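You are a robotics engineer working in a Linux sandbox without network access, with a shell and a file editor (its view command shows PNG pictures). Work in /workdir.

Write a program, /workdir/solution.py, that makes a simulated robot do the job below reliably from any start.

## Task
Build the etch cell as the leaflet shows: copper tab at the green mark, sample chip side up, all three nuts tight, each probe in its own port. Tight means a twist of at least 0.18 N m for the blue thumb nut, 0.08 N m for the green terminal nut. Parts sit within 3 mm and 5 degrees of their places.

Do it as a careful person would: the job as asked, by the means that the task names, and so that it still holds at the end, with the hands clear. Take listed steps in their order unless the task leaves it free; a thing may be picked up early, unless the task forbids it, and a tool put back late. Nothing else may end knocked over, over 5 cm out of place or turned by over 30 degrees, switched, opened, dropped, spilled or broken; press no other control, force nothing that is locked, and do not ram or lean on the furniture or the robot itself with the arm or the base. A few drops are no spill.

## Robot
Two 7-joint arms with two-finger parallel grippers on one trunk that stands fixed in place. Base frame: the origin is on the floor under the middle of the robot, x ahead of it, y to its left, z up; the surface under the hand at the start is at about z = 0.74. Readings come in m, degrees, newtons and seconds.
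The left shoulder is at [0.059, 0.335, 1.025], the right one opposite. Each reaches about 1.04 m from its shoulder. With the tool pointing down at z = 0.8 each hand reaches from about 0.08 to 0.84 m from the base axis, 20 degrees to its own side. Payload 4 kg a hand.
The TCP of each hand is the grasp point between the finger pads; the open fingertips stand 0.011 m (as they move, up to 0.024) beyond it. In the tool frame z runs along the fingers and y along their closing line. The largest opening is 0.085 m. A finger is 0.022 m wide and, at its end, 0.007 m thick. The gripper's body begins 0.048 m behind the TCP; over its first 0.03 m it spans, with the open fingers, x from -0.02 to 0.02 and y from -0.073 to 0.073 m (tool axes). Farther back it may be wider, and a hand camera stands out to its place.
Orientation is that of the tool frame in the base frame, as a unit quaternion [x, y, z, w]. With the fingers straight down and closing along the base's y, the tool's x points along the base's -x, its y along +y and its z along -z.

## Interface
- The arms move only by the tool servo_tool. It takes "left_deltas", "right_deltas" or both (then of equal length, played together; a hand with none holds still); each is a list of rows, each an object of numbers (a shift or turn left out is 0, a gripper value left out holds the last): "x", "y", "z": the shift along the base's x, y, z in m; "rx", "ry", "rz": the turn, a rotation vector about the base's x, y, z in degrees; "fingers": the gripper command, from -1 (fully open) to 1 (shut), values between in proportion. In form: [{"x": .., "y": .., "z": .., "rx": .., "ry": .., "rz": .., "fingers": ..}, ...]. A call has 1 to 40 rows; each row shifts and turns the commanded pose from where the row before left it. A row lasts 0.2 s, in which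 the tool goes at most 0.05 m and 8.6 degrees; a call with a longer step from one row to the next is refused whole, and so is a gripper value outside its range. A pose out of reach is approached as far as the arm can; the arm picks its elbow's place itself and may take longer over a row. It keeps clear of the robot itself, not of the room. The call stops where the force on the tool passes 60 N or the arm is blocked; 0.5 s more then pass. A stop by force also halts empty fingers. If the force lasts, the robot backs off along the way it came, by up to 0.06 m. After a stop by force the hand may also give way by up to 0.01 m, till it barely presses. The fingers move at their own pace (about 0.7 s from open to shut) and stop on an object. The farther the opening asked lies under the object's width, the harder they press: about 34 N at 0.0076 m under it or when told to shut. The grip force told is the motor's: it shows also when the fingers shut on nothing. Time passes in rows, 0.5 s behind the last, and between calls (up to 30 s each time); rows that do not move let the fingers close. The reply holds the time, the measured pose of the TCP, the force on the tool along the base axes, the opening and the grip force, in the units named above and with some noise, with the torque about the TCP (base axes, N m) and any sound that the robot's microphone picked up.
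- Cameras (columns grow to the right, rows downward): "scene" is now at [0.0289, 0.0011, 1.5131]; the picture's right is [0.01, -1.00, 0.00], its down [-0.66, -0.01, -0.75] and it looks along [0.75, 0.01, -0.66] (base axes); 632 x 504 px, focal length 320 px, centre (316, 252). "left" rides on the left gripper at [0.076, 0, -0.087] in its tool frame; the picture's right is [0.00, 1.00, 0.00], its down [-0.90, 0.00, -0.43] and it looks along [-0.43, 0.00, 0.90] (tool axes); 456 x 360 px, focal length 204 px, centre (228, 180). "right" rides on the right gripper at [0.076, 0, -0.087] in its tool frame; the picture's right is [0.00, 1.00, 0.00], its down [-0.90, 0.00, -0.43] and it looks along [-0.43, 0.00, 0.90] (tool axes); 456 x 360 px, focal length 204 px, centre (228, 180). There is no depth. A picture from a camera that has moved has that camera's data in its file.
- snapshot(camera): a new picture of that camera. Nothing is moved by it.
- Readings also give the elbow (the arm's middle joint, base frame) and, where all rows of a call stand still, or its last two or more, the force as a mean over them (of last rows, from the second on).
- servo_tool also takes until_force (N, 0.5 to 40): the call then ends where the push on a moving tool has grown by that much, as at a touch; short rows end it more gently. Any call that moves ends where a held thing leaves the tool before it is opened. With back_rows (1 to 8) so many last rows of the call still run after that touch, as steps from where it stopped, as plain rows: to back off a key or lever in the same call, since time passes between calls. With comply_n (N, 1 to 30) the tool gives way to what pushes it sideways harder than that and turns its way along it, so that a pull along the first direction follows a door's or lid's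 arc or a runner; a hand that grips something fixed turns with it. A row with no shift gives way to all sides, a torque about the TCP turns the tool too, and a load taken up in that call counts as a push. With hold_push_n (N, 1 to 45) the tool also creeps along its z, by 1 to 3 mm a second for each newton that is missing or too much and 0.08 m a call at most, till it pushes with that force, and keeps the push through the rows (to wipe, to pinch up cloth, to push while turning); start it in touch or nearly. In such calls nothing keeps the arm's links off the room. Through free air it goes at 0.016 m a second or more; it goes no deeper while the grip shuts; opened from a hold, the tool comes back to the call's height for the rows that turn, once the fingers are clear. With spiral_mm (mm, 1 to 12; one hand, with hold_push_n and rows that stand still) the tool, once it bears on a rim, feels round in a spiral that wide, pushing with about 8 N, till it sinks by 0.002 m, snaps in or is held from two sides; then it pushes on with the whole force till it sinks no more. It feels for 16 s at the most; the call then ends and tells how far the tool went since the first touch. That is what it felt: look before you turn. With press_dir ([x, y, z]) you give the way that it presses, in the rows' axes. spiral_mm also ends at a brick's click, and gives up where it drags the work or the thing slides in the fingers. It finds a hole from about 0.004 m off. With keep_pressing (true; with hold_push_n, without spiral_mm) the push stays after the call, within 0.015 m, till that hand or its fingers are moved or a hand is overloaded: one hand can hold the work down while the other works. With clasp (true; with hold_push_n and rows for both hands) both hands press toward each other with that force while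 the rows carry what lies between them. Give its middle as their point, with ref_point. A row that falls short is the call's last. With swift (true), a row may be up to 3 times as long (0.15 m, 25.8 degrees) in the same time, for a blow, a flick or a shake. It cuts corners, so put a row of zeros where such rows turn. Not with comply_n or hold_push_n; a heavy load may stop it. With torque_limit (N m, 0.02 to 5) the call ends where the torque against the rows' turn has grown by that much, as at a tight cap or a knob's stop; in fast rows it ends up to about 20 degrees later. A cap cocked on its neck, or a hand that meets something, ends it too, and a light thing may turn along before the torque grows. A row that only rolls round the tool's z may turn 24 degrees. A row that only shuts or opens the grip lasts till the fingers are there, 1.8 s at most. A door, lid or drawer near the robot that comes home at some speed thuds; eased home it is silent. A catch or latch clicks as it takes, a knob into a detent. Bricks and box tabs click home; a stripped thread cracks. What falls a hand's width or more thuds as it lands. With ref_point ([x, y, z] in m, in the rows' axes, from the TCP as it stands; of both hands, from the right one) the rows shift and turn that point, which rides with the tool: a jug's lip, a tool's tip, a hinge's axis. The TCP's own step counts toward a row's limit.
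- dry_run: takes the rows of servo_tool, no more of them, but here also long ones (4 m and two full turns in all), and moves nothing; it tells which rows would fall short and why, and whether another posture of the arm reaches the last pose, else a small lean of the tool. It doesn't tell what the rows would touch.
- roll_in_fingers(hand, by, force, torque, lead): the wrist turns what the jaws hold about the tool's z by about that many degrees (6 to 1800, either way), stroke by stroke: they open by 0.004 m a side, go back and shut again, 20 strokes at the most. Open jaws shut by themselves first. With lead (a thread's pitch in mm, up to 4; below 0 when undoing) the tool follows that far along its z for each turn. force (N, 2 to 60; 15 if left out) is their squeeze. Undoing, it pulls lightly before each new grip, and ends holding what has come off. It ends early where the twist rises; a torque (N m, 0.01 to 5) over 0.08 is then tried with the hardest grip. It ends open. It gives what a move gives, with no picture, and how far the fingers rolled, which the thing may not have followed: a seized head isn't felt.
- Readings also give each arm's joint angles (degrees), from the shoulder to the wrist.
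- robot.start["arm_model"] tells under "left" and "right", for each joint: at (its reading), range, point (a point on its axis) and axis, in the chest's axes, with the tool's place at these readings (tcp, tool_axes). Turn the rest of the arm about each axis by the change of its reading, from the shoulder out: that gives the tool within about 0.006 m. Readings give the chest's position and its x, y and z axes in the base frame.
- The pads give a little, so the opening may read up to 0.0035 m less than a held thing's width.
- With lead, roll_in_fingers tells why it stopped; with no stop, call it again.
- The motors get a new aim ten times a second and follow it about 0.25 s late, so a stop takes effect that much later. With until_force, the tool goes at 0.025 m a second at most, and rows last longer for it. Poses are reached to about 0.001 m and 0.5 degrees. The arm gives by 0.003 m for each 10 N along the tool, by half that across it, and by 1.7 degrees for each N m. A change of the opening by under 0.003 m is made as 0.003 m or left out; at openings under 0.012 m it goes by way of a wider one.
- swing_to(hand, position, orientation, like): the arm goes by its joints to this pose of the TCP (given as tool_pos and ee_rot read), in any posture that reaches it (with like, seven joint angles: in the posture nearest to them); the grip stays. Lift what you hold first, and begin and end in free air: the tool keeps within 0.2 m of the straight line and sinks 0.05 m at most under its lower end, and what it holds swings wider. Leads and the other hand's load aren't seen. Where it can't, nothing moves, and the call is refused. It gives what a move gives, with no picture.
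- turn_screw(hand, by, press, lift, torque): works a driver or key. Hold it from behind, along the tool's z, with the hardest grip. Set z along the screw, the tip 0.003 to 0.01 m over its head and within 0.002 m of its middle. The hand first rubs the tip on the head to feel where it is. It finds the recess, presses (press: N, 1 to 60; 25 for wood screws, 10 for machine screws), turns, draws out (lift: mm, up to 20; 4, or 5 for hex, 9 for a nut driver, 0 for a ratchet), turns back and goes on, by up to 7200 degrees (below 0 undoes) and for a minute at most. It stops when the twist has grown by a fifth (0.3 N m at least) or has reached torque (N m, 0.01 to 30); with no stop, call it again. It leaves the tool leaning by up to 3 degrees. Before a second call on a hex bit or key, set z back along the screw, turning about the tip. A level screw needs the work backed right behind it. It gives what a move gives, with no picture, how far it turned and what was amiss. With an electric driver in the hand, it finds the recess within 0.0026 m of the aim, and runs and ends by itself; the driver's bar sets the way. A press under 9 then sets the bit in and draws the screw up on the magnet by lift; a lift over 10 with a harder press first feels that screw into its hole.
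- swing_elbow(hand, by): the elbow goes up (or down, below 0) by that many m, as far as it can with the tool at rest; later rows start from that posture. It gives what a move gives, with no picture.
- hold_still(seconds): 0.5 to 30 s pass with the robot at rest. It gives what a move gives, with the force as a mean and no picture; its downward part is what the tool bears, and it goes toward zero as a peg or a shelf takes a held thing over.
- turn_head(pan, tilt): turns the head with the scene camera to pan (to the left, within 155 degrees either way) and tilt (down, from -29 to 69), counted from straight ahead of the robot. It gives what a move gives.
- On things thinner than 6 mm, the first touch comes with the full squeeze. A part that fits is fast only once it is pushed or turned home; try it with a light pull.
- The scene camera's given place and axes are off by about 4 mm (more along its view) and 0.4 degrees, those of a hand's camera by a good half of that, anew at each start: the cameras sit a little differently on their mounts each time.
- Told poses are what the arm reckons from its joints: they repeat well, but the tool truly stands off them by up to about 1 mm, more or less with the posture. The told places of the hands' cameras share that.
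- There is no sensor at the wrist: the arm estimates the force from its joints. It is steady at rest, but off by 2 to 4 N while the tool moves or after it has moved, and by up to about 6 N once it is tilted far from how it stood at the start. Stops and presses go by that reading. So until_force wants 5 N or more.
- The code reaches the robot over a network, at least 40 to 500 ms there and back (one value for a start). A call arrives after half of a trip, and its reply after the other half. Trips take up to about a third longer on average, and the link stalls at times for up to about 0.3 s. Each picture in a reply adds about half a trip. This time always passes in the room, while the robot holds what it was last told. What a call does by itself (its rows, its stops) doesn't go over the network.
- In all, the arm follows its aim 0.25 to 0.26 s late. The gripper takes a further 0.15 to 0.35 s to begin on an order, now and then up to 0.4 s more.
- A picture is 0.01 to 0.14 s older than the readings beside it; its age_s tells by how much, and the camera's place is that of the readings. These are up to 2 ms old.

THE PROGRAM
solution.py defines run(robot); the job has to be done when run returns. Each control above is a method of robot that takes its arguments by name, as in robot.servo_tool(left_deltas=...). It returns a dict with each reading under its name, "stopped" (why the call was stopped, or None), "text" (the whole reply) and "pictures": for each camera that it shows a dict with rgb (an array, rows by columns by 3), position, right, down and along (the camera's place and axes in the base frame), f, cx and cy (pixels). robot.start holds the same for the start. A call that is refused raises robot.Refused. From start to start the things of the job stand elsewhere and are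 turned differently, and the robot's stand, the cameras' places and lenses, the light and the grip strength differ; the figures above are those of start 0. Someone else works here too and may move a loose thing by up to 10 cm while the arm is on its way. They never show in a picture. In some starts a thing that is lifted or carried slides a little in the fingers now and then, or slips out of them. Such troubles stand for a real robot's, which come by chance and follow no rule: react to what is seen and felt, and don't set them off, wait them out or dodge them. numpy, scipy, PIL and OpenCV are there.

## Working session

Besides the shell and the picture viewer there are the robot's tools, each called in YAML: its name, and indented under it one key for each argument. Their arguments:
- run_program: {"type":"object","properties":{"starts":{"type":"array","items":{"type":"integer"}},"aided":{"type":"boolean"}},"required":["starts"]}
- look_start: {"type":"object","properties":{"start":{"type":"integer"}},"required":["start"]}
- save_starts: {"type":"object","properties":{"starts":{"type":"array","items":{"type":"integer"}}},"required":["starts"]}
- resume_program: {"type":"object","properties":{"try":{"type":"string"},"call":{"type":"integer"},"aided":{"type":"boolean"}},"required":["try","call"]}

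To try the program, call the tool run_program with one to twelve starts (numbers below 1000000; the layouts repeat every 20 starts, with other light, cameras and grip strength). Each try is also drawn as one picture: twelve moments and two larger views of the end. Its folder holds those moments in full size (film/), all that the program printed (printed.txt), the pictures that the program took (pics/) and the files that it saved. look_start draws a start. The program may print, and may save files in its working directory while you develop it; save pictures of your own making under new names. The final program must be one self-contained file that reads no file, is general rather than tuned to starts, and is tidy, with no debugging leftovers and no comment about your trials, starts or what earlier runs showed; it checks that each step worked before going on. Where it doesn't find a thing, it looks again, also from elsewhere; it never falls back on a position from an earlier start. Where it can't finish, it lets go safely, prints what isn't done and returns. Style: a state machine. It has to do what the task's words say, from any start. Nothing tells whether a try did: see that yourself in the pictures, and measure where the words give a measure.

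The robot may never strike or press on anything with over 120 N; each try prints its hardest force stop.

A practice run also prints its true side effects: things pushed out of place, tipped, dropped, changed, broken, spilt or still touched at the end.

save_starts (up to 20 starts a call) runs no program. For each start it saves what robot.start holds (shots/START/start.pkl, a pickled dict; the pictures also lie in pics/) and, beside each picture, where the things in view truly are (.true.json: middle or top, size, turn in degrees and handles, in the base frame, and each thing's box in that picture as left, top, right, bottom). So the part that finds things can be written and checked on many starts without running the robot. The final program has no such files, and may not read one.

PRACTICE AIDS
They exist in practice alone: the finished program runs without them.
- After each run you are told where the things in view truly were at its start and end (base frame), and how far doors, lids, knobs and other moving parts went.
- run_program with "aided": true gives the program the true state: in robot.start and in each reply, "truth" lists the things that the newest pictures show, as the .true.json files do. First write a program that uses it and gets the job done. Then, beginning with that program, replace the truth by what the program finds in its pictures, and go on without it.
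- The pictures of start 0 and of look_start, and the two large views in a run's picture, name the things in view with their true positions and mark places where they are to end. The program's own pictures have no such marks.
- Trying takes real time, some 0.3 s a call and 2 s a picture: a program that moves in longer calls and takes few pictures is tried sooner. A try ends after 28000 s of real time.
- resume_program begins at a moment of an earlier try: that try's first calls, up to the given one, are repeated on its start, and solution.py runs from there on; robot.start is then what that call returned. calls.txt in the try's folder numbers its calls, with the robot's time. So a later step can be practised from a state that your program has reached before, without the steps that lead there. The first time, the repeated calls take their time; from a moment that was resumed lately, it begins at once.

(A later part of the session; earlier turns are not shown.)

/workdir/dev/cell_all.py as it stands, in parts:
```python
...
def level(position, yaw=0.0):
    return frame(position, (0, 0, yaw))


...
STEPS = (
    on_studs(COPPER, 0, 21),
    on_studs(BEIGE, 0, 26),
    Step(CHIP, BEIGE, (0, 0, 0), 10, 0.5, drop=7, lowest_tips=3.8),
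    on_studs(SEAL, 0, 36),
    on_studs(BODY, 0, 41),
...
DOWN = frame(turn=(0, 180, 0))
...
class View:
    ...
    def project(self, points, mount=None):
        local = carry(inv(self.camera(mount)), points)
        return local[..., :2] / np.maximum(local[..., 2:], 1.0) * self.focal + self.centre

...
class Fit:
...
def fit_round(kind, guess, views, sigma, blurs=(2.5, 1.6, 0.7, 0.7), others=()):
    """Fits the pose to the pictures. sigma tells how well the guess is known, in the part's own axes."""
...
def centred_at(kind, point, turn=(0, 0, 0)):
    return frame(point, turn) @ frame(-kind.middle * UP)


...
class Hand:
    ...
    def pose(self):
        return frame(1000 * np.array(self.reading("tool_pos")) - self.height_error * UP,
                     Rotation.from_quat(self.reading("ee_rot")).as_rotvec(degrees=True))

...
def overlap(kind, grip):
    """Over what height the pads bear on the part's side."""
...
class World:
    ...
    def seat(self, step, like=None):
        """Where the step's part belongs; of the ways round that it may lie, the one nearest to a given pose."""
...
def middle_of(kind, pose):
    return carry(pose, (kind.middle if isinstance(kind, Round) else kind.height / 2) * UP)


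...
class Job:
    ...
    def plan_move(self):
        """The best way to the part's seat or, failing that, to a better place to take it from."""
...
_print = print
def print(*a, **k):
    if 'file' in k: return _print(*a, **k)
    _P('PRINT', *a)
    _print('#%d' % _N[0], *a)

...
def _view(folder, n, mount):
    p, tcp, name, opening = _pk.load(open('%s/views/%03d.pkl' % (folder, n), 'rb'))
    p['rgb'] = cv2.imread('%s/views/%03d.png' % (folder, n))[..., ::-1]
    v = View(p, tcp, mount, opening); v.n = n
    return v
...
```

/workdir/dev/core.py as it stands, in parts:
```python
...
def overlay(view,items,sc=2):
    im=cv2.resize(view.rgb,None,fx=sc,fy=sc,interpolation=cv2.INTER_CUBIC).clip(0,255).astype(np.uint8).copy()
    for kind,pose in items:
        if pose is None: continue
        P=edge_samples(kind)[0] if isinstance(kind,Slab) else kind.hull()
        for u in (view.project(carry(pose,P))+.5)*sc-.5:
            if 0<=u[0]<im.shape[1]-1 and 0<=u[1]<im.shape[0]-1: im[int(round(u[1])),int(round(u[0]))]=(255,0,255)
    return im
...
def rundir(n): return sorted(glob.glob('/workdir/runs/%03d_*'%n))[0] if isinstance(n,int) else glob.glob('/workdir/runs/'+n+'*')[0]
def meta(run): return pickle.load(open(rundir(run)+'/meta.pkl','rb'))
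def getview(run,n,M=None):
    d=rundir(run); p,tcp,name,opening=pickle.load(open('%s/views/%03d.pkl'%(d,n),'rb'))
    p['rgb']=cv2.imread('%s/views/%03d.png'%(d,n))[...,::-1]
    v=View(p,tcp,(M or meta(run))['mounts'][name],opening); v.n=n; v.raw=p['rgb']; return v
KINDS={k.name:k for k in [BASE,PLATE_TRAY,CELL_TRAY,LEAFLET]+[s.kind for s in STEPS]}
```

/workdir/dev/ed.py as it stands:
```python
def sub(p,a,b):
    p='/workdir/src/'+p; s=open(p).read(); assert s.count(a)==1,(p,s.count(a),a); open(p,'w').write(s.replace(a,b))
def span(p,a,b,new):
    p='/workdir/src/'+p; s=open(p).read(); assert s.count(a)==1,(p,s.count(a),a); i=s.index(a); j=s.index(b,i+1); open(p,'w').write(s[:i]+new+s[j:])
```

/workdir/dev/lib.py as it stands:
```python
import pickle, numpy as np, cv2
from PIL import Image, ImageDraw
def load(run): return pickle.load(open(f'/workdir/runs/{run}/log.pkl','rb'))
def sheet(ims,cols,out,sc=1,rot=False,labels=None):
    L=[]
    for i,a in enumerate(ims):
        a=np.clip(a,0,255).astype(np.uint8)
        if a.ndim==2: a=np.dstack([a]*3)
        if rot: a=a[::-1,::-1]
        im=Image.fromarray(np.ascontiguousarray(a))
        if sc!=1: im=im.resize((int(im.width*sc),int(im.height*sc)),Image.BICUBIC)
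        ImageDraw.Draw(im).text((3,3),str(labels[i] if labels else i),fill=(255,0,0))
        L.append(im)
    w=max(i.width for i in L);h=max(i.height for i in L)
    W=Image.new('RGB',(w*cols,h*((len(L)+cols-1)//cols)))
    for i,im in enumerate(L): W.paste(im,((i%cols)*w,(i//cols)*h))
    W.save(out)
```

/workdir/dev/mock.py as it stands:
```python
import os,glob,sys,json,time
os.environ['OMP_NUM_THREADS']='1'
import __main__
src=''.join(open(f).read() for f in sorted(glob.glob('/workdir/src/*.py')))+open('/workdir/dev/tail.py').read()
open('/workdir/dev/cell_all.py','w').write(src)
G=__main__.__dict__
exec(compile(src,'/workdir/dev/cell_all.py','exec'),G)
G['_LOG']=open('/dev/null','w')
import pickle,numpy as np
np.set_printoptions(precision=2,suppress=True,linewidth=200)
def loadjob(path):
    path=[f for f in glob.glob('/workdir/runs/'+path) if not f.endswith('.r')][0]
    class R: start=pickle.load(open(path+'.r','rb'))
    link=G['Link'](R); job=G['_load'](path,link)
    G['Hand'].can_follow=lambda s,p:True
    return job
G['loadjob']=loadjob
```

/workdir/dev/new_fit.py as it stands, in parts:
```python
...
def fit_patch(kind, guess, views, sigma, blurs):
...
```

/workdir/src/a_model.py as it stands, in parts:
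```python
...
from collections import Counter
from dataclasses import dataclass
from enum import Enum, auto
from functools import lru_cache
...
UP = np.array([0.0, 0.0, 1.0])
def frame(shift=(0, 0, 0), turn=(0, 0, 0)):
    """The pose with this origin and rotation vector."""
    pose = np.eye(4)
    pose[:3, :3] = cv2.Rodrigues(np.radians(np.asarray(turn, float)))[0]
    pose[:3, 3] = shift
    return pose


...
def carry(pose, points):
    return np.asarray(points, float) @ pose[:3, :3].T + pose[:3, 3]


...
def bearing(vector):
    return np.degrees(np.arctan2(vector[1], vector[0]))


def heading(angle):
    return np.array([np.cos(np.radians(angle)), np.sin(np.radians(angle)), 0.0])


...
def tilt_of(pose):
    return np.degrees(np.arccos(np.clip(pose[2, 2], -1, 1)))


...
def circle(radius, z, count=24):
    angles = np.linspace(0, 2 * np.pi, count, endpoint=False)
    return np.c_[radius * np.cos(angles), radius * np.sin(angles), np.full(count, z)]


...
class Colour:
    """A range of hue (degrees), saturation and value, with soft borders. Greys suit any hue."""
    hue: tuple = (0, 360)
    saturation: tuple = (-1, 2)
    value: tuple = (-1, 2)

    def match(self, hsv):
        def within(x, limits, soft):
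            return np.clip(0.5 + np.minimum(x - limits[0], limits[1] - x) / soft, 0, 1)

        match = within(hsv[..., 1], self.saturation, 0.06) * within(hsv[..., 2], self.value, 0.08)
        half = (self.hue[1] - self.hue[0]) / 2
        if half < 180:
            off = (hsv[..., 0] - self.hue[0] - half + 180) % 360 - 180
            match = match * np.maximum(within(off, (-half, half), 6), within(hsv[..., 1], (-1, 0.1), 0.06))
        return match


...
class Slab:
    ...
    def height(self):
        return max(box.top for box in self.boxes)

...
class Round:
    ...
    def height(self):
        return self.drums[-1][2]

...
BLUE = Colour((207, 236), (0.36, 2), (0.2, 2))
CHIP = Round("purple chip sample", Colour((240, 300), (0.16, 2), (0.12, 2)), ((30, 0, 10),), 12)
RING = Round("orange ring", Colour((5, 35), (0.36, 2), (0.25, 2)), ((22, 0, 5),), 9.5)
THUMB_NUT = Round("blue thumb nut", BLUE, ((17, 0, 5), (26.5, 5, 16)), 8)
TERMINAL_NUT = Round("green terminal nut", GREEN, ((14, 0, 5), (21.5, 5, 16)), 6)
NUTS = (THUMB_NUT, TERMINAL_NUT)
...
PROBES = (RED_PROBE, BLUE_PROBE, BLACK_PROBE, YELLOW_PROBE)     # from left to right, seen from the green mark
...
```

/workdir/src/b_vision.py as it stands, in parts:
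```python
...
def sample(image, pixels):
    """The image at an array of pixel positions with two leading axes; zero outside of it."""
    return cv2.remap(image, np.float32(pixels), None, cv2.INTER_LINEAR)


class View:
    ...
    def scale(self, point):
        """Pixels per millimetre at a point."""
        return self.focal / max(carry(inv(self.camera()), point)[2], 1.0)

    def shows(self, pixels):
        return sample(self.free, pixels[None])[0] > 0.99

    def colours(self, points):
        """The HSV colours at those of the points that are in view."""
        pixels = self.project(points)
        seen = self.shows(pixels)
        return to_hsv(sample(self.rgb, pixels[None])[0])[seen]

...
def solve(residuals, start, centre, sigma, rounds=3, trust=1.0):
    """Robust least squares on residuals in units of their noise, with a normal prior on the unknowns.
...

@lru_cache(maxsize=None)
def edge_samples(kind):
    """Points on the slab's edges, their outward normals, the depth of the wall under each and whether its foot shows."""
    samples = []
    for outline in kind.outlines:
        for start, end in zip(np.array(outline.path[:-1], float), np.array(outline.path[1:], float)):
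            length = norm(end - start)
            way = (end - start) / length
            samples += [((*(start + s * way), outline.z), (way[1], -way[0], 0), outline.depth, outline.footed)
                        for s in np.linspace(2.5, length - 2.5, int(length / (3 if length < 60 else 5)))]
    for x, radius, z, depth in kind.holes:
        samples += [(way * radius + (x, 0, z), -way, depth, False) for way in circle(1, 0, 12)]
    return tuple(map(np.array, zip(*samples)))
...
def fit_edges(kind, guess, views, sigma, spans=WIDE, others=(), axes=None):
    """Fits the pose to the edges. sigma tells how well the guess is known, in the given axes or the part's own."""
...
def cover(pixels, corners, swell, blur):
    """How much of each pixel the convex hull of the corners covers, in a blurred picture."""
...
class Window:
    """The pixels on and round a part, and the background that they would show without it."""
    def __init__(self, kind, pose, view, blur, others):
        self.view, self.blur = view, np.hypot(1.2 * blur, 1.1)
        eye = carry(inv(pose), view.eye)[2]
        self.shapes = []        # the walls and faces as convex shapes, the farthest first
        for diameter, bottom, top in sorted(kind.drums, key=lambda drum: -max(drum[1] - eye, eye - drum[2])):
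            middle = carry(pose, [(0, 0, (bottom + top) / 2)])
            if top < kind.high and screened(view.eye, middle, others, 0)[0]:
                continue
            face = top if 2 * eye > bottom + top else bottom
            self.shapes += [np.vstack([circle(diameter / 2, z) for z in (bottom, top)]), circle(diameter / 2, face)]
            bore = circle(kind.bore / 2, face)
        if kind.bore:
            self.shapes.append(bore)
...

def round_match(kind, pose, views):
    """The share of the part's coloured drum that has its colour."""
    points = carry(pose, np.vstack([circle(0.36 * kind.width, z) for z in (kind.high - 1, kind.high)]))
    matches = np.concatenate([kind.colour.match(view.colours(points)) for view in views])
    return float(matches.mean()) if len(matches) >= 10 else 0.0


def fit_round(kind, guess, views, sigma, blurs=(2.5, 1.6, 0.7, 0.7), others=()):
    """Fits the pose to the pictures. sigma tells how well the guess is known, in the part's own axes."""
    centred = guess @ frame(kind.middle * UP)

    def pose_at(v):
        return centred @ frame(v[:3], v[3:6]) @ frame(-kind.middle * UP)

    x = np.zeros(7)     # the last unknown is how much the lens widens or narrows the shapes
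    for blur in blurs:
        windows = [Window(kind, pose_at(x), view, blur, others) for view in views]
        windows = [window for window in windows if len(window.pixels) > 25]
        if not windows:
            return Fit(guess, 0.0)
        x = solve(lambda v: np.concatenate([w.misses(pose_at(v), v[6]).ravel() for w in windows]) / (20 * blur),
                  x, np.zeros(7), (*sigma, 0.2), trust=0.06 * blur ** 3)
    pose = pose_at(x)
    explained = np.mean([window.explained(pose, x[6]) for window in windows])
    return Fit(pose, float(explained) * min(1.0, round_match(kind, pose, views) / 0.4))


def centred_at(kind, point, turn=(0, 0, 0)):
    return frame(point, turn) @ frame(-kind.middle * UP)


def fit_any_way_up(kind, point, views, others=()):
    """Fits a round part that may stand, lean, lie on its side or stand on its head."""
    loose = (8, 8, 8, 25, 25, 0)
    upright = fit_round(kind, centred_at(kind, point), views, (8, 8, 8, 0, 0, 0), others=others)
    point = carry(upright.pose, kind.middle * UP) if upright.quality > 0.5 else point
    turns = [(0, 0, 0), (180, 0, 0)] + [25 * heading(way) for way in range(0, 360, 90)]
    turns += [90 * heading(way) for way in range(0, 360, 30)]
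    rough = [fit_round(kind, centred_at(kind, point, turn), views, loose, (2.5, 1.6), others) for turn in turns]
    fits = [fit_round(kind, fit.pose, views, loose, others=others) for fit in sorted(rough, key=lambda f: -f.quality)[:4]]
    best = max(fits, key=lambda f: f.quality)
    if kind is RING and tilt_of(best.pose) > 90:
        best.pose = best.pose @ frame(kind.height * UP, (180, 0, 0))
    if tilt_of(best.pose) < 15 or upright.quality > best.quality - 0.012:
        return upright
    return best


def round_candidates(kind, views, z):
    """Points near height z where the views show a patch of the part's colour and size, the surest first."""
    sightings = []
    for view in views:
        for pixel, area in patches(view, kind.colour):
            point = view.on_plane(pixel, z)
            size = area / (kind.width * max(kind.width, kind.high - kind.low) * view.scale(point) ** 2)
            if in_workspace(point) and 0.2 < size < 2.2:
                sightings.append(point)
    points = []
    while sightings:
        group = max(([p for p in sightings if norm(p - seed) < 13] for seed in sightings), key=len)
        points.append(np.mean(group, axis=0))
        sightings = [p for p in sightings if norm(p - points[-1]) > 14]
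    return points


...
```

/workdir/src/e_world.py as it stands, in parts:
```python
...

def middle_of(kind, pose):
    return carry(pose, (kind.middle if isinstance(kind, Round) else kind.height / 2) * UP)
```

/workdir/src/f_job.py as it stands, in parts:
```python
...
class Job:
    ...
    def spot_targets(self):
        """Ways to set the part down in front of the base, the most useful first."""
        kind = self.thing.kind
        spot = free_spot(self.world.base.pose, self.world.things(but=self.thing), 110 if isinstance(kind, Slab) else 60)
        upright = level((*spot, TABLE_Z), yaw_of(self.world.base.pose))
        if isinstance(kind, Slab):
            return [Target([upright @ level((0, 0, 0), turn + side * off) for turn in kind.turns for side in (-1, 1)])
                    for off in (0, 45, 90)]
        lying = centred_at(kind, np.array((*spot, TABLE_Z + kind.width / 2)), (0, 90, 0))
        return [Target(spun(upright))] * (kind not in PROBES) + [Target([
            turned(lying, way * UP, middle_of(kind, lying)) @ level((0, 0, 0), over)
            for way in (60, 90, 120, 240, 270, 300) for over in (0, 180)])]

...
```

```bash
cd /workdir/dev; python3 - <<'E'
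from ed import *
sub('a_model.py','''((30, 0, 10),), 12)''','''((28, 0, 1), (29.8, 1, 9)), 11)''')
E
cat > t15.py <<'E'
from core import *
exec(open('new_fit.py').read())
K={'purple':CHIP,'orange':RING,'blue':THUMB_NUT,'green':TERMINAL_NUT}
for d in sorted(glob.glob('/workdir/runs/019_*'))[int(sys.argv[1])::2]:
    run=d.split('/')[-1]; M=meta(run)
    for ns,t in pickle.load(open(d+'/looks.pkl','rb')):
        kind=K[t['name'].split()[0]]; views=[getview(run,n,M) for n in ns]; c=1000*np.array(t['centre'])
        pt=np.array([c[0]+3,c[1]-3,755])
        turns=[(0,0,0),(180,0,0)]+[90*heading(w) for w in range(0,360,45)]
        fs=sorted([fit_patch(kind,centred_at(kind,pt,turn),views,(8,8,8,40,40,0),(2.5,1.5,.8,.8)) for turn in turns],key=lambda f:-f.quality)
        b=fs[0]; sym=abs if kind is RING else (lambda x:x)
        o=next((f for f in fs if sym(f.pose[:3,2]@b.pose[:3,2])<.9),Fit(None,0))
        u=fit_round(kind,centred_at(kind,middle_of(kind,b.pose)),views,(3,3,3,0,0,0))
        e=carry(b.pose,kind.height/2*UP)-c
        if t['tilt']>3 or tilt_of(b.pose)>6 and not (kind is RING and tilt_of(b.pose)>174) or b.quality<.95 or u.quality<.85:
            print(run[-3:],ns[0],kind.name[:8],'true tilt %d yaw %d'%(t['tilt'],t['yaw']),'| q%.3f tilt %.0f brg %.0f err'%(b.quality,tilt_of(b.pose),bearing(b.pose[:3,2])),np.round(e,1),'other q%.3f'%o.quality,'upright drawn q%.2f'%u.quality)
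E
(python3 t15.py 0 > /tmp/a0 &  python3 t15.py 1 > /tmp/a1; wait); cat /tmp/a0 /tmp/a1
```

```text
101 58 green te true tilt 90 yaw 79 | q0.985 tilt 84 brg 171 err [-0.7 -0.1  0.2] other q0.951 upright drawn q0.53
101 65 purple c true tilt 0 yaw -90 | q0.971 tilt 168 brg -80 err [0.1 0.2 1. ] other q0.970 upright drawn q0.95
101 80 orange r true tilt 0 yaw 25 | q0.972 tilt 13 brg -121 err [0.2 0.1 1.9] other q0.965 upright drawn q0.98
101 87 blue thu true tilt 0 yaw 90 | q0.976 tilt 52 brg 17 err [-1.4 -0.4  2.6] other q0.974 upright drawn q0.98
101 94 orange r true tilt 0 yaw -122 | q0.976 tilt 7 brg -168 err [ 0.  -0.1  1.4] other q0.972 upright drawn q0.98
105 65 purple c true tilt 0 yaw -87 | q0.973 tilt 170 brg -50 err [-0.2  0.5  1.3] other q0.972 upright drawn q0.94
105 73 orange r true tilt 0 yaw -8 | q0.970 tilt 172 brg 44 err [0.  0.  0.8] other q0.969 upright drawn q0.97
105 80 blue thu true tilt 20 yaw -111 | q0.972 tilt 50 brg 81 err [-1.7 -1.7  0.9] other q0.966 upright drawn q0.89
105 94 orange r true tilt 0 yaw -21 | q0.972 tilt 40 brg 37 err [ 0.  -0.   1.2] other q0.972 upright drawn q0.92
108 58 green te true tilt 26 yaw 81 | q0.981 tilt 24 brg -166 err [ 0.1 -0.1  0.5] other q0.978 upright drawn q0.90
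108 65 purple c true tilt 0 yaw -90 | q0.971 tilt 13 brg 114 err [-0.3  0.2  1.4] other q0.969 upright drawn q0.93
108 73 orange r true tilt 0 yaw 32 | q0.964 tilt 169 brg 83 err [ 0.1 -0.2  1. ] other q0.959 upright drawn q0.97
108 80 orange r true tilt 0 yaw 144 | q0.977 tilt 18 brg -27 err [ 0.3 -0.1  1.8] other q0.975 upright drawn q0.95
108 94 blue thu true tilt 0 yaw -78 | q0.972 tilt 52 brg 10 err [-1.6 -0.6  2. ] other q0.968 upright drawn q0.96
110 58 green te true tilt 90 yaw -171 | q0.979 tilt 90 brg 100 err [-0.1  0.1  0.4] other q0.944 upright drawn q0.70
110 65 purple c true tilt 0 yaw -90 | q0.971 tilt 167 brg -93 err [0.1 0.8 0.7] other q0.970 upright drawn q0.95
110 73 orange r true tilt 0 yaw -158 | q0.957 tilt 166 brg 79 err [-0.1 -0.1  1.9] other q0.948 upright drawn q0.98
110 94 orange r true tilt 0 yaw 8 | q0.698 tilt 121 brg 134 err [ 4.5  1.1 13.1] other q0.660 upright drawn q0.52
112 58 green te true tilt 90 yaw 99 | q0.982 tilt 89 brg -171 err [ 0.3 -0.5  0.8] other q0.959 upright drawn q0.54
112 65 purple c true tilt 0 yaw -90 | q0.971 tilt 171 brg -97 err [-0.1  0.1  0.8] other q0.970 upright drawn q0.94
112 73 orange r true tilt 0 yaw 79 | q0.960 tilt 170 brg 58 err [0.3 0.3 1.4] other q0.955 upright drawn q0.98
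112 87 blue thu true tilt 22 yaw -86 | q0.975 tilt 15 brg -153 err [-0.2 -0.1 -0.1] other q0.971 upright drawn q0.89
112 94 orange r true tilt 0 yaw -124 | q0.963 tilt 166 brg 98 err [0.4 0.6 1.7] other q0.955 upright drawn q0.88
114 65 purple c true tilt 0 yaw -94 | q0.972 tilt 11 brg 91 err [ 0.2 -0.3  0.9] other q0.972 upright drawn q0.95
114 73 orange r true tilt 0 yaw 45 | q0.971 tilt 8 brg -90 err [ 0.4 -0.7  0.8] other q0.970 upright drawn q0.97
114 80 blue thu true tilt 19 yaw 87 | q0.974 tilt 53 brg 78 err [-0.6 -2.3  1. ] other q0.965 upright drawn q0.88
114 87 orange r true tilt 0 yaw -117 | q0.974 tilt 171 brg 37 err [ 0.3 -0.4  1.2] other q0.972 upright drawn q0.97
104 58 green te true tilt 90 yaw 4 | q0.984 tilt 91 brg 94 err [ 0.3 -1.   1.4] other q0.955 upright drawn q0.71
104 65 purple c true tilt 0 yaw -90 | q0.974 tilt 167 brg -90 err [-0.5 -0.3  1.4] other q0.974 upright drawn q0.96
104 73 orange r true tilt 0 yaw -12 | q0.971 tilt 11 brg -103 err [0.3 0.2 1.6] other q0.967 upright drawn q0.98
104 87 orange r true tilt 0 yaw -146 | q0.977 tilt 169 brg 90 err [-0.1 -0.1  0.7] other q0.972 upright drawn q0.98
104 94 blue thu true tilt 0 yaw 54 | q0.971 tilt 59 brg 51 err [-1.4 -1.2  1. ] other q0.970 upright drawn q0.97
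106 58 green te true tilt 90 yaw 78 | q0.988 tilt 89 brg -13 err [0.1 0.7 0.3] other q0.970 upright drawn q0.52
106 65 purple c true tilt 0 yaw -90 | q0.973 tilt 164 brg -93 err [-0.   1.1  1.6] other q0.971 upright drawn q0.96
106 80 orange r true tilt 0 yaw -90 | q0.965 tilt 9 brg -124 err [-0.2 -0.5  1.5] other q0.962 upright drawn q0.98
106 87 orange r true tilt 0 yaw -90 | q0.967 tilt 9 brg -108 err [-0.4 -0.6  1.2] other q0.965 upright drawn q0.97
106 94 blue thu true tilt 180 yaw -94 | q0.923 tilt 171 brg 19 err [-0.6 -0.8  1.4] other q0.405 upright drawn q0.41
109 65 purple c true tilt 0 yaw -86 | q0.972 tilt 10 brg 111 err [0.2 0.4 2.1] other q0.972 upright drawn q0.95
109 73 blue thu true tilt 0 yaw 90 | q0.887 tilt 38 brg 86 err [-0.6 -1.7  1.1] other q0.878 upright drawn q0.98
109 80 orange r true tilt 0 yaw 55 | q0.973 tilt 9 brg -127 err [-0.5 -0.4  1. ] other q0.970 upright drawn q0.98
109 94 orange r true tilt 0 yaw 104 | q0.979 tilt 18 brg -91 err [-0.3 -0.6  2.1] other q0.968 upright drawn q0.89
111 58 green te true tilt 0 yaw 0 | q0.977 tilt 72 brg -88 err [-0.   2.6  2.2] other q0.976 upright drawn q0.94
111 65 purple c true tilt 0 yaw -86 | q0.969 tilt 10 brg 121 err [0.4 0.9 1.3] other q0.969 upright drawn q0.94
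111 73 orange r true tilt 0 yaw -157 | q0.969 tilt 12 brg -127 err [ 0.3 -0.2  1.8] other q0.960 upright drawn q0.98
111 80 blue thu true tilt 19 yaw 56 | q0.972 tilt 56 brg 82 err [-0.3 -2.6  1.3] other q0.964 upright drawn q0.89
111 87 orange r true tilt 0 yaw -90 | q0.970 tilt 172 brg 62 err [ 0.3 -0.3  1. ] other q0.966 upright drawn q0.98
113 58 green te true tilt 90 yaw -18 | q0.987 tilt 85 brg 71 err [-0.1  1.   0.3] other q0.960 upright drawn q0.73
113 65 purple c true tilt 0 yaw -90 | q0.972 tilt 10 brg 88 err [0.2 0.6 0.7] other q0.970 upright drawn q0.96
113 80 orange r true tilt 0 yaw -20 | q0.967 tilt 172 brg 61 err [ 0.1 -0.5  0.3] other q0.964 upright drawn q0.98
113 87 blue thu true tilt 0 yaw 90 | q0.976 tilt 60 brg 35 err [-1.5 -1.2  1.8] other q0.976 upright drawn q0.96
113 94 orange r true tilt 0 yaw 7 | q0.971 tilt 171 brg 18 err [ 0.5 -0.2  1.2] other q0.967 upright drawn q0.97
118 58 green te true tilt 90 yaw -78 | q0.988 tilt 89 brg -167 err [-0.6  0.3  0. ] other q0.955 upright drawn q0.63
118 65 purple c true tilt 0 yaw -90 | q0.971 tilt 170 brg -74 err [-0.1  0.9  1. ] other q0.971 upright drawn q0.93
118 73 orange r true tilt 0 yaw 57 | q0.970 tilt 10 brg -106 err [ 0.1 -0.2  0.8] other q0.964 upright drawn q0.96
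118 80 orange r true tilt 0 yaw -176 | q0.971 tilt 11 brg -117 err [ 0.3 -0.   1.1] other q0.964 upright drawn q0.98
118 94 blue thu true tilt 90 yaw -12 | q0.967 tilt 89 brg -102 err [-0.2 -0.2  0. ] other q0.952 upright drawn q0.40
```

```bash
cd /workdir/dev; cat > crop2.py <<'E'
from core import *
# crop2.py BATCH cols half scale start:n ... : crops at the truth of looks.pkl
ims=[];lab=[];half=int(sys.argv[3]);sc=float(sys.argv[4])
for a in sys.argv[5:]:
    s,n=a.split(':'); run='%s_start%s'%(sys.argv[1],s); M=meta(run)
    ns,t=next(x for x in pickle.load(open(rundir(run)+'/looks.pkl','rb')) if x[0][0]==int(n))
    for n in ns:
        v=getview(run,n,M); c=v.project(1000*np.array(t['centre'])); v.rgb=np.float32(v.raw); im=overlay(v,[],sc)
        h=int(half*sc); im=cv2.copyMakeBorder(im,h,h,h,h,0); x,y=np.int32(np.clip(c,0,(455,359))*sc)
        ims.append(im[y:y+2*h,x:x+2*h]); lab.append('%s:%d'%(s,n))
sheet(ims,int(sys.argv[2]),'/workdir/pics/a.png',1,True,lab)
E
python3 crop2.py 019 6 36 3 110:94 106:94 105:80 112:87 118:94 106:58 109:73 108:58 109:94
```

```text
(no output)
```

View /workdir/pics/a.png

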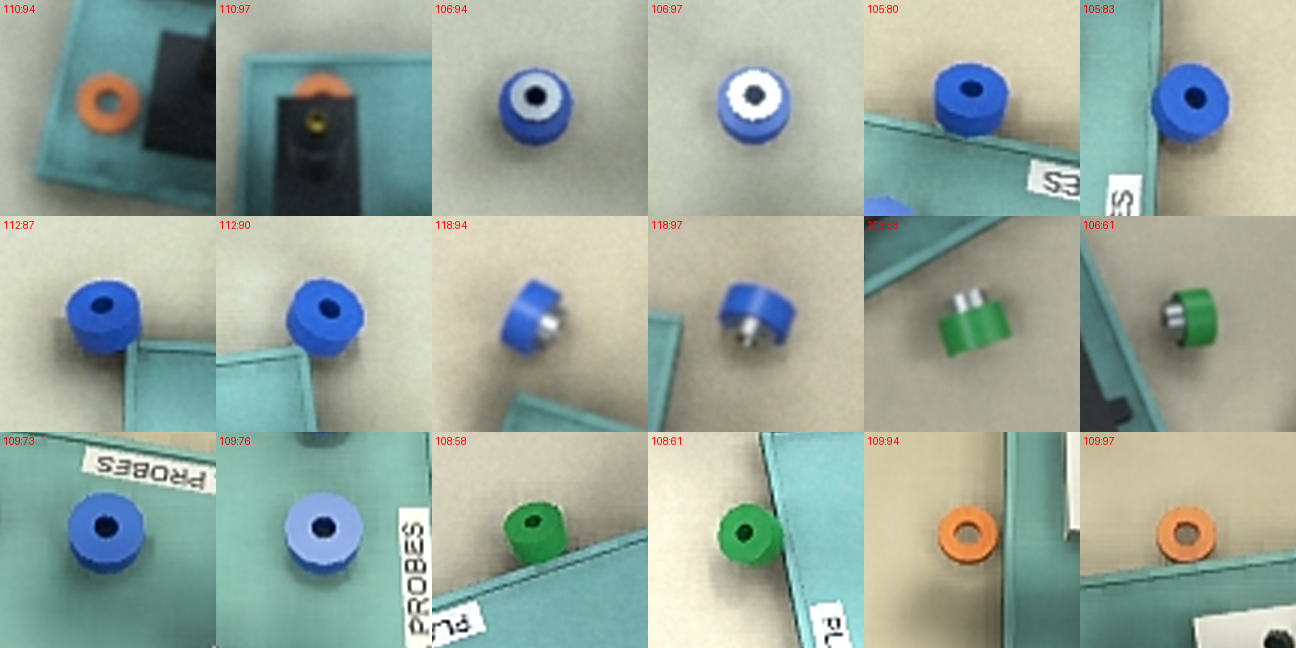

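```bash
cd /workdir/dev; python3 - <<'E'
from ed import *
sub('a_model.py','from dataclasses import dataclass\n','from dataclasses import dataclass, replace\n')
sub('a_model.py','''    """A range of hue (degrees), saturation and value, with soft borders. Greys suit any hue."""''','''    """A range of hue (degrees), saturation and value, with soft borders."""''')
sub('a_model.py','''            match = match * np.maximum(within(off, (-half, half), 6), within(hsv[..., 1], (-1, 0.1), 0.06))
        return match
''','''            grey = within(hsv[..., 1], (-1, 0.1), 0.06) * (self.saturation[0] < 0)     # greys suit any hue
            match = match * np.maximum(within(off, (-half, half), 6), grey)
        return match

    def paled(self, share):
        """The range widened to take in the colour under glare."""
        return replace(self, saturation=(share * self.saturation[0], self.saturation[1]))
''')
span('b_vision.py','def round_match(','def centred_at(','''def round_match(kind, pose, views):
    """The share of the part's coloured drum that has its colour."""
    points = carry(pose, np.vstack([circle(0.36 * kind.width, z) for z in (kind.high - 1, kind.high)]))
    matches = np.concatenate([kind.colour.paled(0.4).match(view.colours(points)) for view in views])
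    return float(matches.mean()) if len(matches) >= 10 else 0.0


def nudged(kind, pose, by):
    """The pose of a round part, shifted and turned about its middle in its own axes."""
    return pose @ frame(kind.middle * UP) @ frame(by[:3], by[3:6]) @ frame(-kind.middle * UP)


def fit_round(kind, guess, views, sigma, others=()):
    """Fits the pose to the pictures. sigma tells how well the guess is known, in the part's own axes."""
    x = np.zeros(7)     # the last unknown is how much the lens widens or narrows the shapes
    for blur in (2.5, 1.6, 0.7, 0.7):
        windows = [Window(kind, nudged(kind, guess, x), view, blur, others) for view in views]
        windows = [window for window in windows if len(window.pixels) > 25]
        if not windows:
            return Fit(guess, 0.0)
        x = solve(lambda v: np.concatenate([w.misses(nudged(kind, guess, v), v[6]).ravel() for w in windows]) / (20 * blur),
                  x, np.zeros(7), (*sigma, 0.2), trust=0.06 * blur ** 3)
    pose = nudged(kind, guess, x)
    explained = np.mean([window.explained(pose, x[6]) for window in windows])
    return Fit(pose, float(explained) * min(1.0, round_match(kind, pose, views) / 0.4))


class Patch:
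    """The pixels on and round a part, and how much of each has the part's colour."""

    def __init__(self, kind, pose, view, blur):
        self.kind, self.view, self.blur = kind, view, np.hypot(1.2 * blur, 0.8)
        middle = middle_of(kind, pose)
        reach = min(0.8 * np.hypot(kind.width, kind.high - kind.low) * view.scale(middle) + 2 * blur, 60)
        steps = np.arange(-reach, reach, max(1.0, 0.7 * blur))
        pixels = np.dstack(np.meshgrid(steps, steps)).reshape(-1, 2)
        pixels = np.float32(pixels[norm(pixels, axis=1) < reach] + view.project(middle))
        mask = cv2.GaussianBlur(np.float32(view.mask(kind.colour.paled(0.6))), (0, 0), blur)
        seen = view.shows(pixels)
        self.pixels, self.shares = pixels[seen], sample(mask, pixels[None])[0][seen]

    def misses(self, pose, swell):
        """The part drawn at this pose less the picture. Its narrow drums and its bore are not coloured."""
        kind, drawn = self.kind, 0.0
        eye = carry(inv(pose), self.view.eye)[2]

        def covered(points, grow):
            return cover(self.pixels, self.view.project(carry(pose, points)), grow, self.blur)

        for diameter, bottom, top in kind.drums_toward(eye):
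            coloured = diameter > 0.9 * kind.width
            rims = np.vstack([circle(diameter / 2, z) for z in (bottom, top)])
            drawn += (coloured - drawn) * covered(rims, swell if coloured else -swell)
        if kind.bore and not 0 < eye < kind.height:
            drawn *= 1 - 0.6 * covered(circle(kind.bore / 2, kind.height if eye > 0 else 0), -swell)
        return drawn - self.shares


def fit_patch(kind, guess, views, sigma):
    """Fits the pose to the part's colour alone, which shadows and shiny steel don't mislead."""
    x = np.zeros(7)
    for blur in (2.5, 1.5, 0.8, 0.8):
        patches = [Patch(kind, nudged(kind, guess, x), view, blur) for view in views]
        patches = [patch for patch in patches if len(patch.pixels) > 25]
        if not patches:
            return Fit(guess, 0.0)

        def misses(v):
            return np.concatenate([patch.misses(nudged(kind, guess, v), v[6]) for patch in patches])

        x = solve(lambda v: misses(v) / 0.2, x, np.zeros(7), (*sigma, 0.3), trust=0.3)
    return Fit(nudged(kind, guess, x), 1 - 2 * np.sum(misses(x) ** 2) / sum(np.sum(p.shares ** 2) + 1 for p in patches))


''')
sub('b_vision.py','''in sorted(kind.drums, key=lambda drum: -max(drum[1] - eye, eye - drum[2])):''','''in kind.drums_toward(eye):''')
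sub('a_model.py','''    @lru_cache(maxsize=None)
    def hull(self):
        return np.vstack([circle(diameter / 2, z) for diameter, *ends in self.drums for z in ends])
''','''    @lru_cache(maxsize=None)
    def hull(self):
        return np.vstack([circle(diameter / 2, z) for diameter, *ends in self.drums for z in ends])

    def drums_toward(self, z):
        """The drums in the order in which they cover each other for an eye at this height."""
        return sorted(self.drums, key=lambda drum: -max(drum[1] - z, z - drum[2]))


def middle_of(kind, pose):
    return carry(pose, (kind.middle if isinstance(kind, Round) else kind.height / 2) * UP)
''')
s=open('/workdir/src/e_world.py').read(); i=s.index('\n\ndef middle_of'); open('/workdir/src/e_world.py','w').write(s[:i])
span('b_vision.py','def fit_any_way_up(','def round_candidates(','''def best_of(fits):
    return max(fits, key=lambda fit: fit.quality)


def fit_standing(kind, point, views, others):
    """Fits a round part that stands upright or leans on something."""
    upright = fit_round(kind, centred_at(kind, point), views, (8, 8, 8, 0, 0, 0), others)
    point = middle_of(kind, upright.pose) if upright.quality > 0.5 else point
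    leaning = best_of(fit_round(kind, centred_at(kind, point, 20 * heading(way)), views, (4, 4, 4, 20, 20, 0), others)
                      for way in range(0, 360, 90))
    fit = leaning if 12 < tilt_of(leaning.pose) < 50 and leaning.quality > upright.quality + 0.012 else upright
    return Fit(fit.pose, min(fit.quality, 0.5 + fit_patch(kind, fit.pose, views, (1, 1, 1, 0, 0, 0)).quality))


def fit_fallen(kind, point, views):
    """Fits a round part that lies on its side or stands on its head."""
    turns = [90 * heading(way) for way in range(0, 360, 45)] + [(180, 0, 0)] * (kind in NUTS)
    fit = best_of(fit_patch(kind, centred_at(kind, point, turn), views, (8, 8, 8, 15, 15, 0)) for turn in turns)
    if kind in PROBES:      # its head looks the same either way; the shaft's edges tell
        ways = (fit_edges(kind, nudged(kind, fit.pose, (0, 0, 0, turn, 0, 0)), views, (0.5, 0.5, 0.5, 3, 3, 0)) for turn in (0, 180))
        fit.pose = best_of(ways).pose
    return fit


def fit_any_way_up(kind, point, views, others=()):
    standing = Fit(None, 0.0) if kind in PROBES else fit_standing(kind, point, views, others)
    if standing.quality > 0.88:
        return standing
    fallen = fit_fallen(kind, point, views)
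    return fallen if kind in PROBES or tilt_of(fallen.pose) > 70 and fallen.quality > standing.quality else standing


''')
E
cat > t15.py <<'E'
from core import *
K={'purple':CHIP,'orange':RING,'blue':THUMB_NUT,'green':TERMINAL_NUT}
worst={}
for d in sorted(glob.glob('/workdir/runs/019_*'))[int(sys.argv[1])::2]:
    run=d.split('/')[-1]; M=meta(run)
    for ns,t in pickle.load(open(d+'/looks.pkl','rb')):
        kind=K[t['name'].split()[0]]; views=[getview(run,n,M) for n in ns]; c=1000*np.array(t['centre'])
        pt=np.array([c[0]+3,c[1]-3,755]); t0=time.time()
        b=fit_any_way_up(kind,pt,views); t0=time.time()-t0
        e=carry(b.pose,(10 if kind is CHIP else kind.height)/2*UP)-c
        if t['tilt']>3 or tilt_of(b.pose)>1 or b.quality<.9 or norm(e[:2])>1.2:
            s=fit_standing(kind,pt,views,())
            print(run[-3:],ns[0],kind.name[:8],'true tilt %d yaw %d'%(t['tilt'],t['yaw']),'| q%.3f tilt %.0f brg %.0f err'%(b.quality,tilt_of(b.pose),bearing(b.pose[:3,2])),np.round(e,1),'standing q%.2f t%.0f'%(s.quality,tilt_of(s.pose)),'%.1fs'%t0)
E
(python3 t15.py 0 > /tmp/a0 &  python3 t15.py 1 > /tmp/a1; wait); cat /tmp/a0 /tmp/a1
```

```text
101 58 green te true tilt 90 yaw 79 | q0.957 tilt 83 brg 173 err [-0.5  0.   0.4] standing q0.58 t30 1.3s
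105 80 blue thu true tilt 20 yaw -111 | q0.962 tilt 21 brg 180 err [-0.6 -0.1 -0.2] standing q0.96 t21 0.5s
108 58 green te true tilt 26 yaw 81 | q0.943 tilt 22 brg -166 err [ 0.1  0.2 -0.7] standing q0.94 t22 0.5s
110 58 green te true tilt 90 yaw -171 | q0.941 tilt 89 brg 100 err [-0.  -0.   1.3] standing q0.75 t33 1.1s
110 94 orange r true tilt 0 yaw 8 | q0.605 tilt 21 brg -120 err [-0.7  0.2  2.9] standing q0.60 t21 0.9s
112 58 green te true tilt 90 yaw 99 | q0.954 tilt 88 brg -171 err [ 0.5 -0.5  1.2] standing q0.60 t45 1.3s
112 87 blue thu true tilt 22 yaw -86 | q0.958 tilt 23 brg -155 err [-0.  -0.2  0. ] standing q0.96 t23 0.5s
112 94 orange r true tilt 0 yaw -124 | q0.928 tilt 146 brg -131 err [0.4 0.6 1.8] standing q0.88 t0 0.8s
114 80 blue thu true tilt 19 yaw 87 | q0.934 tilt 21 brg 179 err [ 1.  -0.5  0.4] standing q0.93 t21 0.6s
104 58 green te true tilt 90 yaw 4 | q0.949 tilt 81 brg 90 err [ 0. -0.  1.] standing q0.77 t36 1.3s
106 58 green te true tilt 90 yaw 78 | q0.974 tilt 88 brg -13 err [0.1 0.6 1.5] standing q0.64 t38 1.3s
106 94 blue thu true tilt 180 yaw -94 | q0.808 tilt 174 brg 60 err [-0.4 -0.9  1.1] standing q0.55 t25 1.3s
109 94 orange r true tilt 0 yaw 104 | q0.886 tilt 0 brg 0 err [-0.2 -0.6  1.9] standing q0.89 t0 0.2s
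111 80 blue thu true tilt 19 yaw 56 | q0.939 tilt 21 brg 178 err [ 1.2 -0.7  0.9] standing q0.94 t21 0.6s
113 58 green te true tilt 90 yaw -18 | q0.956 tilt 85 brg 70 err [-0.2  0.8  1.6] standing q0.74 t20 1.3s
118 58 green te true tilt 90 yaw -78 | q0.975 tilt 89 brg -167 err [-0.7  0.2  0.4] standing q0.68 t34 1.3s
118 94 blue thu true tilt 90 yaw -12 | q0.926 tilt 88 brg -101 err [-0.1 -0.2  0.2] standing q0.67 t43 1.4s
```

```bash
cd /workdir/dev; python3 - <<'E'
from ed import *
sub('b_vision.py','''1 - 2 * np.sum(misses(x) ** 2)''','''1 - 1.3 * np.sum(misses(x) ** 2)''')
sub('b_vision.py','''0.5 + fit_patch(''','''0.25 + fit_patch(''')
span('b_vision.py','def centred_at(','def best_of(','''def centred_at(kind, point, tilt=0.0, way=0.0):
    """The pose of a round part with its middle at the point, tilted toward a bearing."""
    return level(point, way) @ frame(turn=(0, tilt, 0)) @ frame(-kind.middle * UP)


''')
sub('b_vision.py','centred_at(kind, point, 20 * heading(way))','centred_at(kind, point, 20, way)')
span('b_vision.py','def fit_fallen(','def round_candidates(','''def fit_fallen(kind, point, views):
    """Fits a nut or a probe that lies on its side, or a nut that stands on its head."""
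    poses = [centred_at(kind, point, 90, way) for way in range(0, 360, 45)] + [centred_at(kind, point, 180)] * (kind in NUTS)
    fit = best_of(fit_patch(kind, pose, views, (8, 8, 8, 25, 3, 0)) for pose in poses)
    if kind in PROBES:      # its head looks the same either way; the shaft's edges tell
        ways = (nudged(kind, fit.pose, (0, 0, 0, turn, 0, 0)) for turn in (0, 180))
        fit.pose = best_of(fit_edges(kind, pose, views, (0.5, 0.5, 0.5, 4, 2, 0)) for pose in ways).pose
    return fit


def fit_any_way_up(kind, point, views, others=()):
    if kind in PROBES:
        return fit_fallen(kind, point, views)
    standing = fit_standing(kind, point, views, others)
    return best_of([standing, fit_fallen(kind, point, views)]) if kind in NUTS and standing.quality < 0.85 else standing


''')
sub('f_job.py','TABLE_Z + kind.width / 2)), (0, 90, 0))','TABLE_Z + kind.width / 2)), 90)')
E
(python3 t15.py 0 > /tmp/a0 &  python3 t15.py 1 > /tmp/a1; wait); cat /tmp/a0 /tmp/a1 | grep -v "true tilt [12][0-9] "
cat > t16.py <<'E'
from core import *
def axis(T): return 'mid %s axis bearing %.0f tilt %.0f'%(middle_of(K,T),bearing(T[:3,2]),tilt_of(T))
for run,ns,k,pt in [('018_start21',(741,744),'green terminal nut',(490,0,751)),('018_start21',(748,751),'green terminal nut',(583,-20,770)),('018_start21',(741,),'green terminal nut',(590,-18,755)),('018_start20',(950,953),'red probe',(731,-360,755)),('018_start20',(957,960),'red probe',(734,-357,755)),('018_start20',(989,995),'red probe',(734,-357,755))]:
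    M=meta(run); views=[getview(run,n,M) for n in ns]; K=KINDS[k]; t=time.time()
    f=fit_any_way_up(K,np.array(pt,float),views); print(run,ns,'q%.3f'%f.quality,axis(f.pose),'%.1fs'%(time.time()-t))
E
python3 t16.py; grep "black probe" ../runs/018_start39/log.txt | grep "any" | cut -c1-120
```

```text
101 58 green te true tilt 90 yaw 79 | q0.971 tilt 84 brg 173 err [-0.4  0.   0.3] standing q0.58 t30 1.2s
110 58 green te true tilt 90 yaw -171 | q0.962 tilt 89 brg 100 err [-0.  -0.1  1.3] standing q0.75 t29 1.4s
110 94 orange r true tilt 0 yaw 8 | q0.605 tilt 20 brg -121 err [-0.7  0.1  2.8] standing q0.60 t20 0.4s
112 58 green te true tilt 90 yaw 99 | q0.970 tilt 88 brg -171 err [ 0.5 -0.5  1.2] standing q0.60 t45 1.3s
112 94 orange r true tilt 0 yaw -124 | q0.877 tilt 0 brg 0 err [0.6 0.7 1.8] standing q0.88 t0 0.4s
104 58 green te true tilt 90 yaw 4 | q0.967 tilt 83 brg 90 err [-0.  -0.   0.9] standing q0.77 t37 1.1s
106 58 green te true tilt 90 yaw 78 | q0.983 tilt 88 brg -13 err [0.1 0.6 1.5] standing q0.64 t38 1.4s
106 94 blue thu true tilt 180 yaw -94 | q0.875 tilt 174 brg 64 err [-0.4 -0.9  1. ] standing q0.63 t25 1.2s
109 94 orange r true tilt 0 yaw 104 | q0.886 tilt 0 brg 0 err [-0.2 -0.6  1.9] standing q0.89 t0 0.3s
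113 58 green te true tilt 90 yaw -18 | q0.972 tilt 85 brg 70 err [-0.3  0.9  1.4] standing q0.75 t21 1.2s
118 58 green te true tilt 90 yaw -78 | q0.984 tilt 89 brg -167 err [-0.7  0.2  0.5] standing q0.68 t34 1.3s
118 94 blue thu true tilt 90 yaw -12 | q0.951 tilt 88 brg -101 err [-0.1 -0.2  0.2] standing q0.67 t43 1.4s
018_start21 (741, 744) q0.981 mid [491.52  -0.21 751.03] axis bearing 60 tilt 90 1.3s
018_start21 (748, 751) q0.419 mid [593.51 -19.18 757.31] axis bearing -14 tilt 101 1.2s
018_start21 (741,) q0.627 mid [594.69 -14.61 761.44] axis bearing -6 tilt 86 0.7s
018_start20 (950, 953) q0.977 mid [ 731.59 -361.01  755.1 ] axis bearing -90 tilt 90 0.8s
018_start20 (957, 960) q0.982 mid [ 731.6  -361.27  753.99] axis bearing -90 tilt 88 0.9s
018_start20 (989, 995) q0.973 mid [ 731.47 -361.36  754.1 ] axis bearing -90 tilt 90 0.8s
    any black probe [852, 849] q0.52 [754.7 -354.1 749.9 y0.4 t19.3] d(12.85 4.81 -5.63 | 5.4 -18.6 1.2)
    any black probe [877, 874] q0.38 [753.3 -341.2 768.9 y0.5 t22.7] d(16.90 17.45 22.62 | 9.0 -20.9 2.1)
    any black probe [896, 893, 899] q0.60 [511.4 284.4 753.1 y-87.4 t89.8] d(-54.20 0.93 54.13 | -25.5 86.9 -22.1)
    any black probe [918, 921] q0.65 [509.4 286.8 744.6 y9.0 t82.3] d(-57.96 0.18 45.61 | 1.7 82.3 0.3)
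```

```bash
cd /workdir/dev; cat > t17.py <<'E'
import mock,glob,os,pickle,sys,time
K={'purple':CHIP,'orange':RING,'blue':THUMB_NUT,'green':TERMINAL_NUT}
for d in sorted(glob.glob('/workdir/runs/019_*'))[int(sys.argv[1])::2]:
    run=d.split('/')[-1]
    for ns,t in pickle.load(open(d+'/looks.pkl','rb')):
        kind=K[t['name'].split()[0]]; c=1000*np.array(t['centre'])
        if t['tilt']<3 and not(kind is RING and (c[2]<745 or c[0]>700)): continue
        job=loadjob(run+'/states/*NEXT_STEP'); W=job.world
        M=pickle.load(open(d+'/meta.pkl','rb')); views=[_view(d,n,M['mounts'][M['meta'][n][0]]) for n in ns]
        i=next(i for i,s in enumerate(STEPS) if s.kind is kind)
        for j in range(i): W.parts[j].pose=W.seat(STEPS[j]); W.parts[j].seated=True
        cands=[p for p in W.parts if p.kind is kind]
        th=min(cands,key=lambda p:1e3 if p.pose is None else (norm(p.pose[:3,3]-c) if norm(p.pose[:3,3]-c)<30 else 1e4))
        job.thing,job.step=th,STEPS[i]; job.hand=min(job.hands,key=lambda h:norm(h.shoulder-c))
        f=W.fit(th,centred_at(kind,c),views); th.pose=f.pose; out=[]; t0=time.time()
        for k in range(5):
            try: p,seat=job.plan_move()
            except Trouble as e: out.append('NO WAY'); break
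            tl=lambda T:'%.0f'%tilt_of(T@p.grip@DOWN)
            out.append('%s:%s>%s(t%s>%s ov%.1f)'%(p.hand.name[0],'%.0f'%tilt_of(p.start),'seat' if seat else '%.0f'%tilt_of(p.goal),tl(p.start),tl(p.goal),overlap(kind,p.grip)))
            if seat: break
            th.pose=p.goal; job.hand=p.hand
        _print(run[-3:],kind.name[:6],c[:2],'brg %.0f q%.2f'%(bearing(f.pose[:3,2]),f.quality),*out,'%.0fs'%(time.time()-t0))
E
(python3 t17.py 0 > /tmp/a0 &  python3 t17.py 1 > /tmp/a1; wait); cat /tmp/a0 /tmp/a1
```

```text
101 green  [466. 357.] brg 173 q0.97 r:90>0(t32>60 ov5.0) r:0>seat(t0>0 ov10.9) 0s
105 blue t [ 480. -363.] brg -180 q0.96 r:21>0(t19>5 ov9.0) l:0>seat(t0>0 ov10.9) 1s
108 green  [480. 306.] brg -166 q0.94 l:22>0(t22>5 ov9.0) l:0>seat(t0>0 ov10.9) 1s
108 orange [ 806. -347.] brg 0 q0.95 r:0>seat(t10>10 ov3.0) 0s
110 green  [494. 384.] brg 100 q0.96 l:90>0(t45>45 ov8.7) l:0>seat(t0>0 ov10.9) 0s
110 orange [ 760. -394.] brg 83 q0.73 NO WAY 1s
112 green  [464. 339.] brg -171 q0.97 l:90>0(t29>65 ov2.3) l:0>seat(t0>0 ov10.9) 0s
112 blue t [ 484. -423.] brg -155 q0.96 r:23>0(t23>0 ov10.9) l:0>seat(t0>0 ov10.9) 0s
112 orange [ 670. -428.] brg 0 q0.87 r:0>seat(t10>10 ov3.0) 1s
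114 blue t [ 479. -311.] brg 178 q0.93 r:21>0(t17>10 ov11.0) r:0>seat(t0>0 ov10.9) 0s
104 green  [687. 431.] brg 90 q0.97 l:90>0(t45>45 ov6.0) l:0>seat(t0>0 ov10.9) 0s
106 green  [813. 155.] brg -13 q0.98 l:90>90(t15>15 ov11.0) l:90>0(t20>70 ov11.0) l:0>seat(t0>0 ov10.9) 1s
106 blue t [ 613. -527.] brg -123 q0.87 r:180>90(t20>70 ov6.2) r:90>0(t20>70 ov11.0) r:0>seat(t0>0 ov10.9) 0s
109 orange [ 708. -478.] brg 0 q0.89 r:0>seat(t0>0 ov3.9) 0s
111 blue t [ 479. -266.] brg 178 q0.94 r:21>0(t18>10 ov11.0) r:0>seat(t0>0 ov10.9) 0s
113 green  [689. 329.] brg 70 q0.97 l:90>0(t20>70 ov11.0) l:0>seat(t0>0 ov10.9) 0s
118 green  [466. 399.] brg -167 q0.98 r:90>0(t45>45 ov8.7) r:0>seat(t0>0 ov10.9) 0s
118 blue t [ 464. -315.] brg -101 q0.95 r:90>0(t45>45 ov8.7) l:0>seat(t0>0 ov10.9) 0s
```

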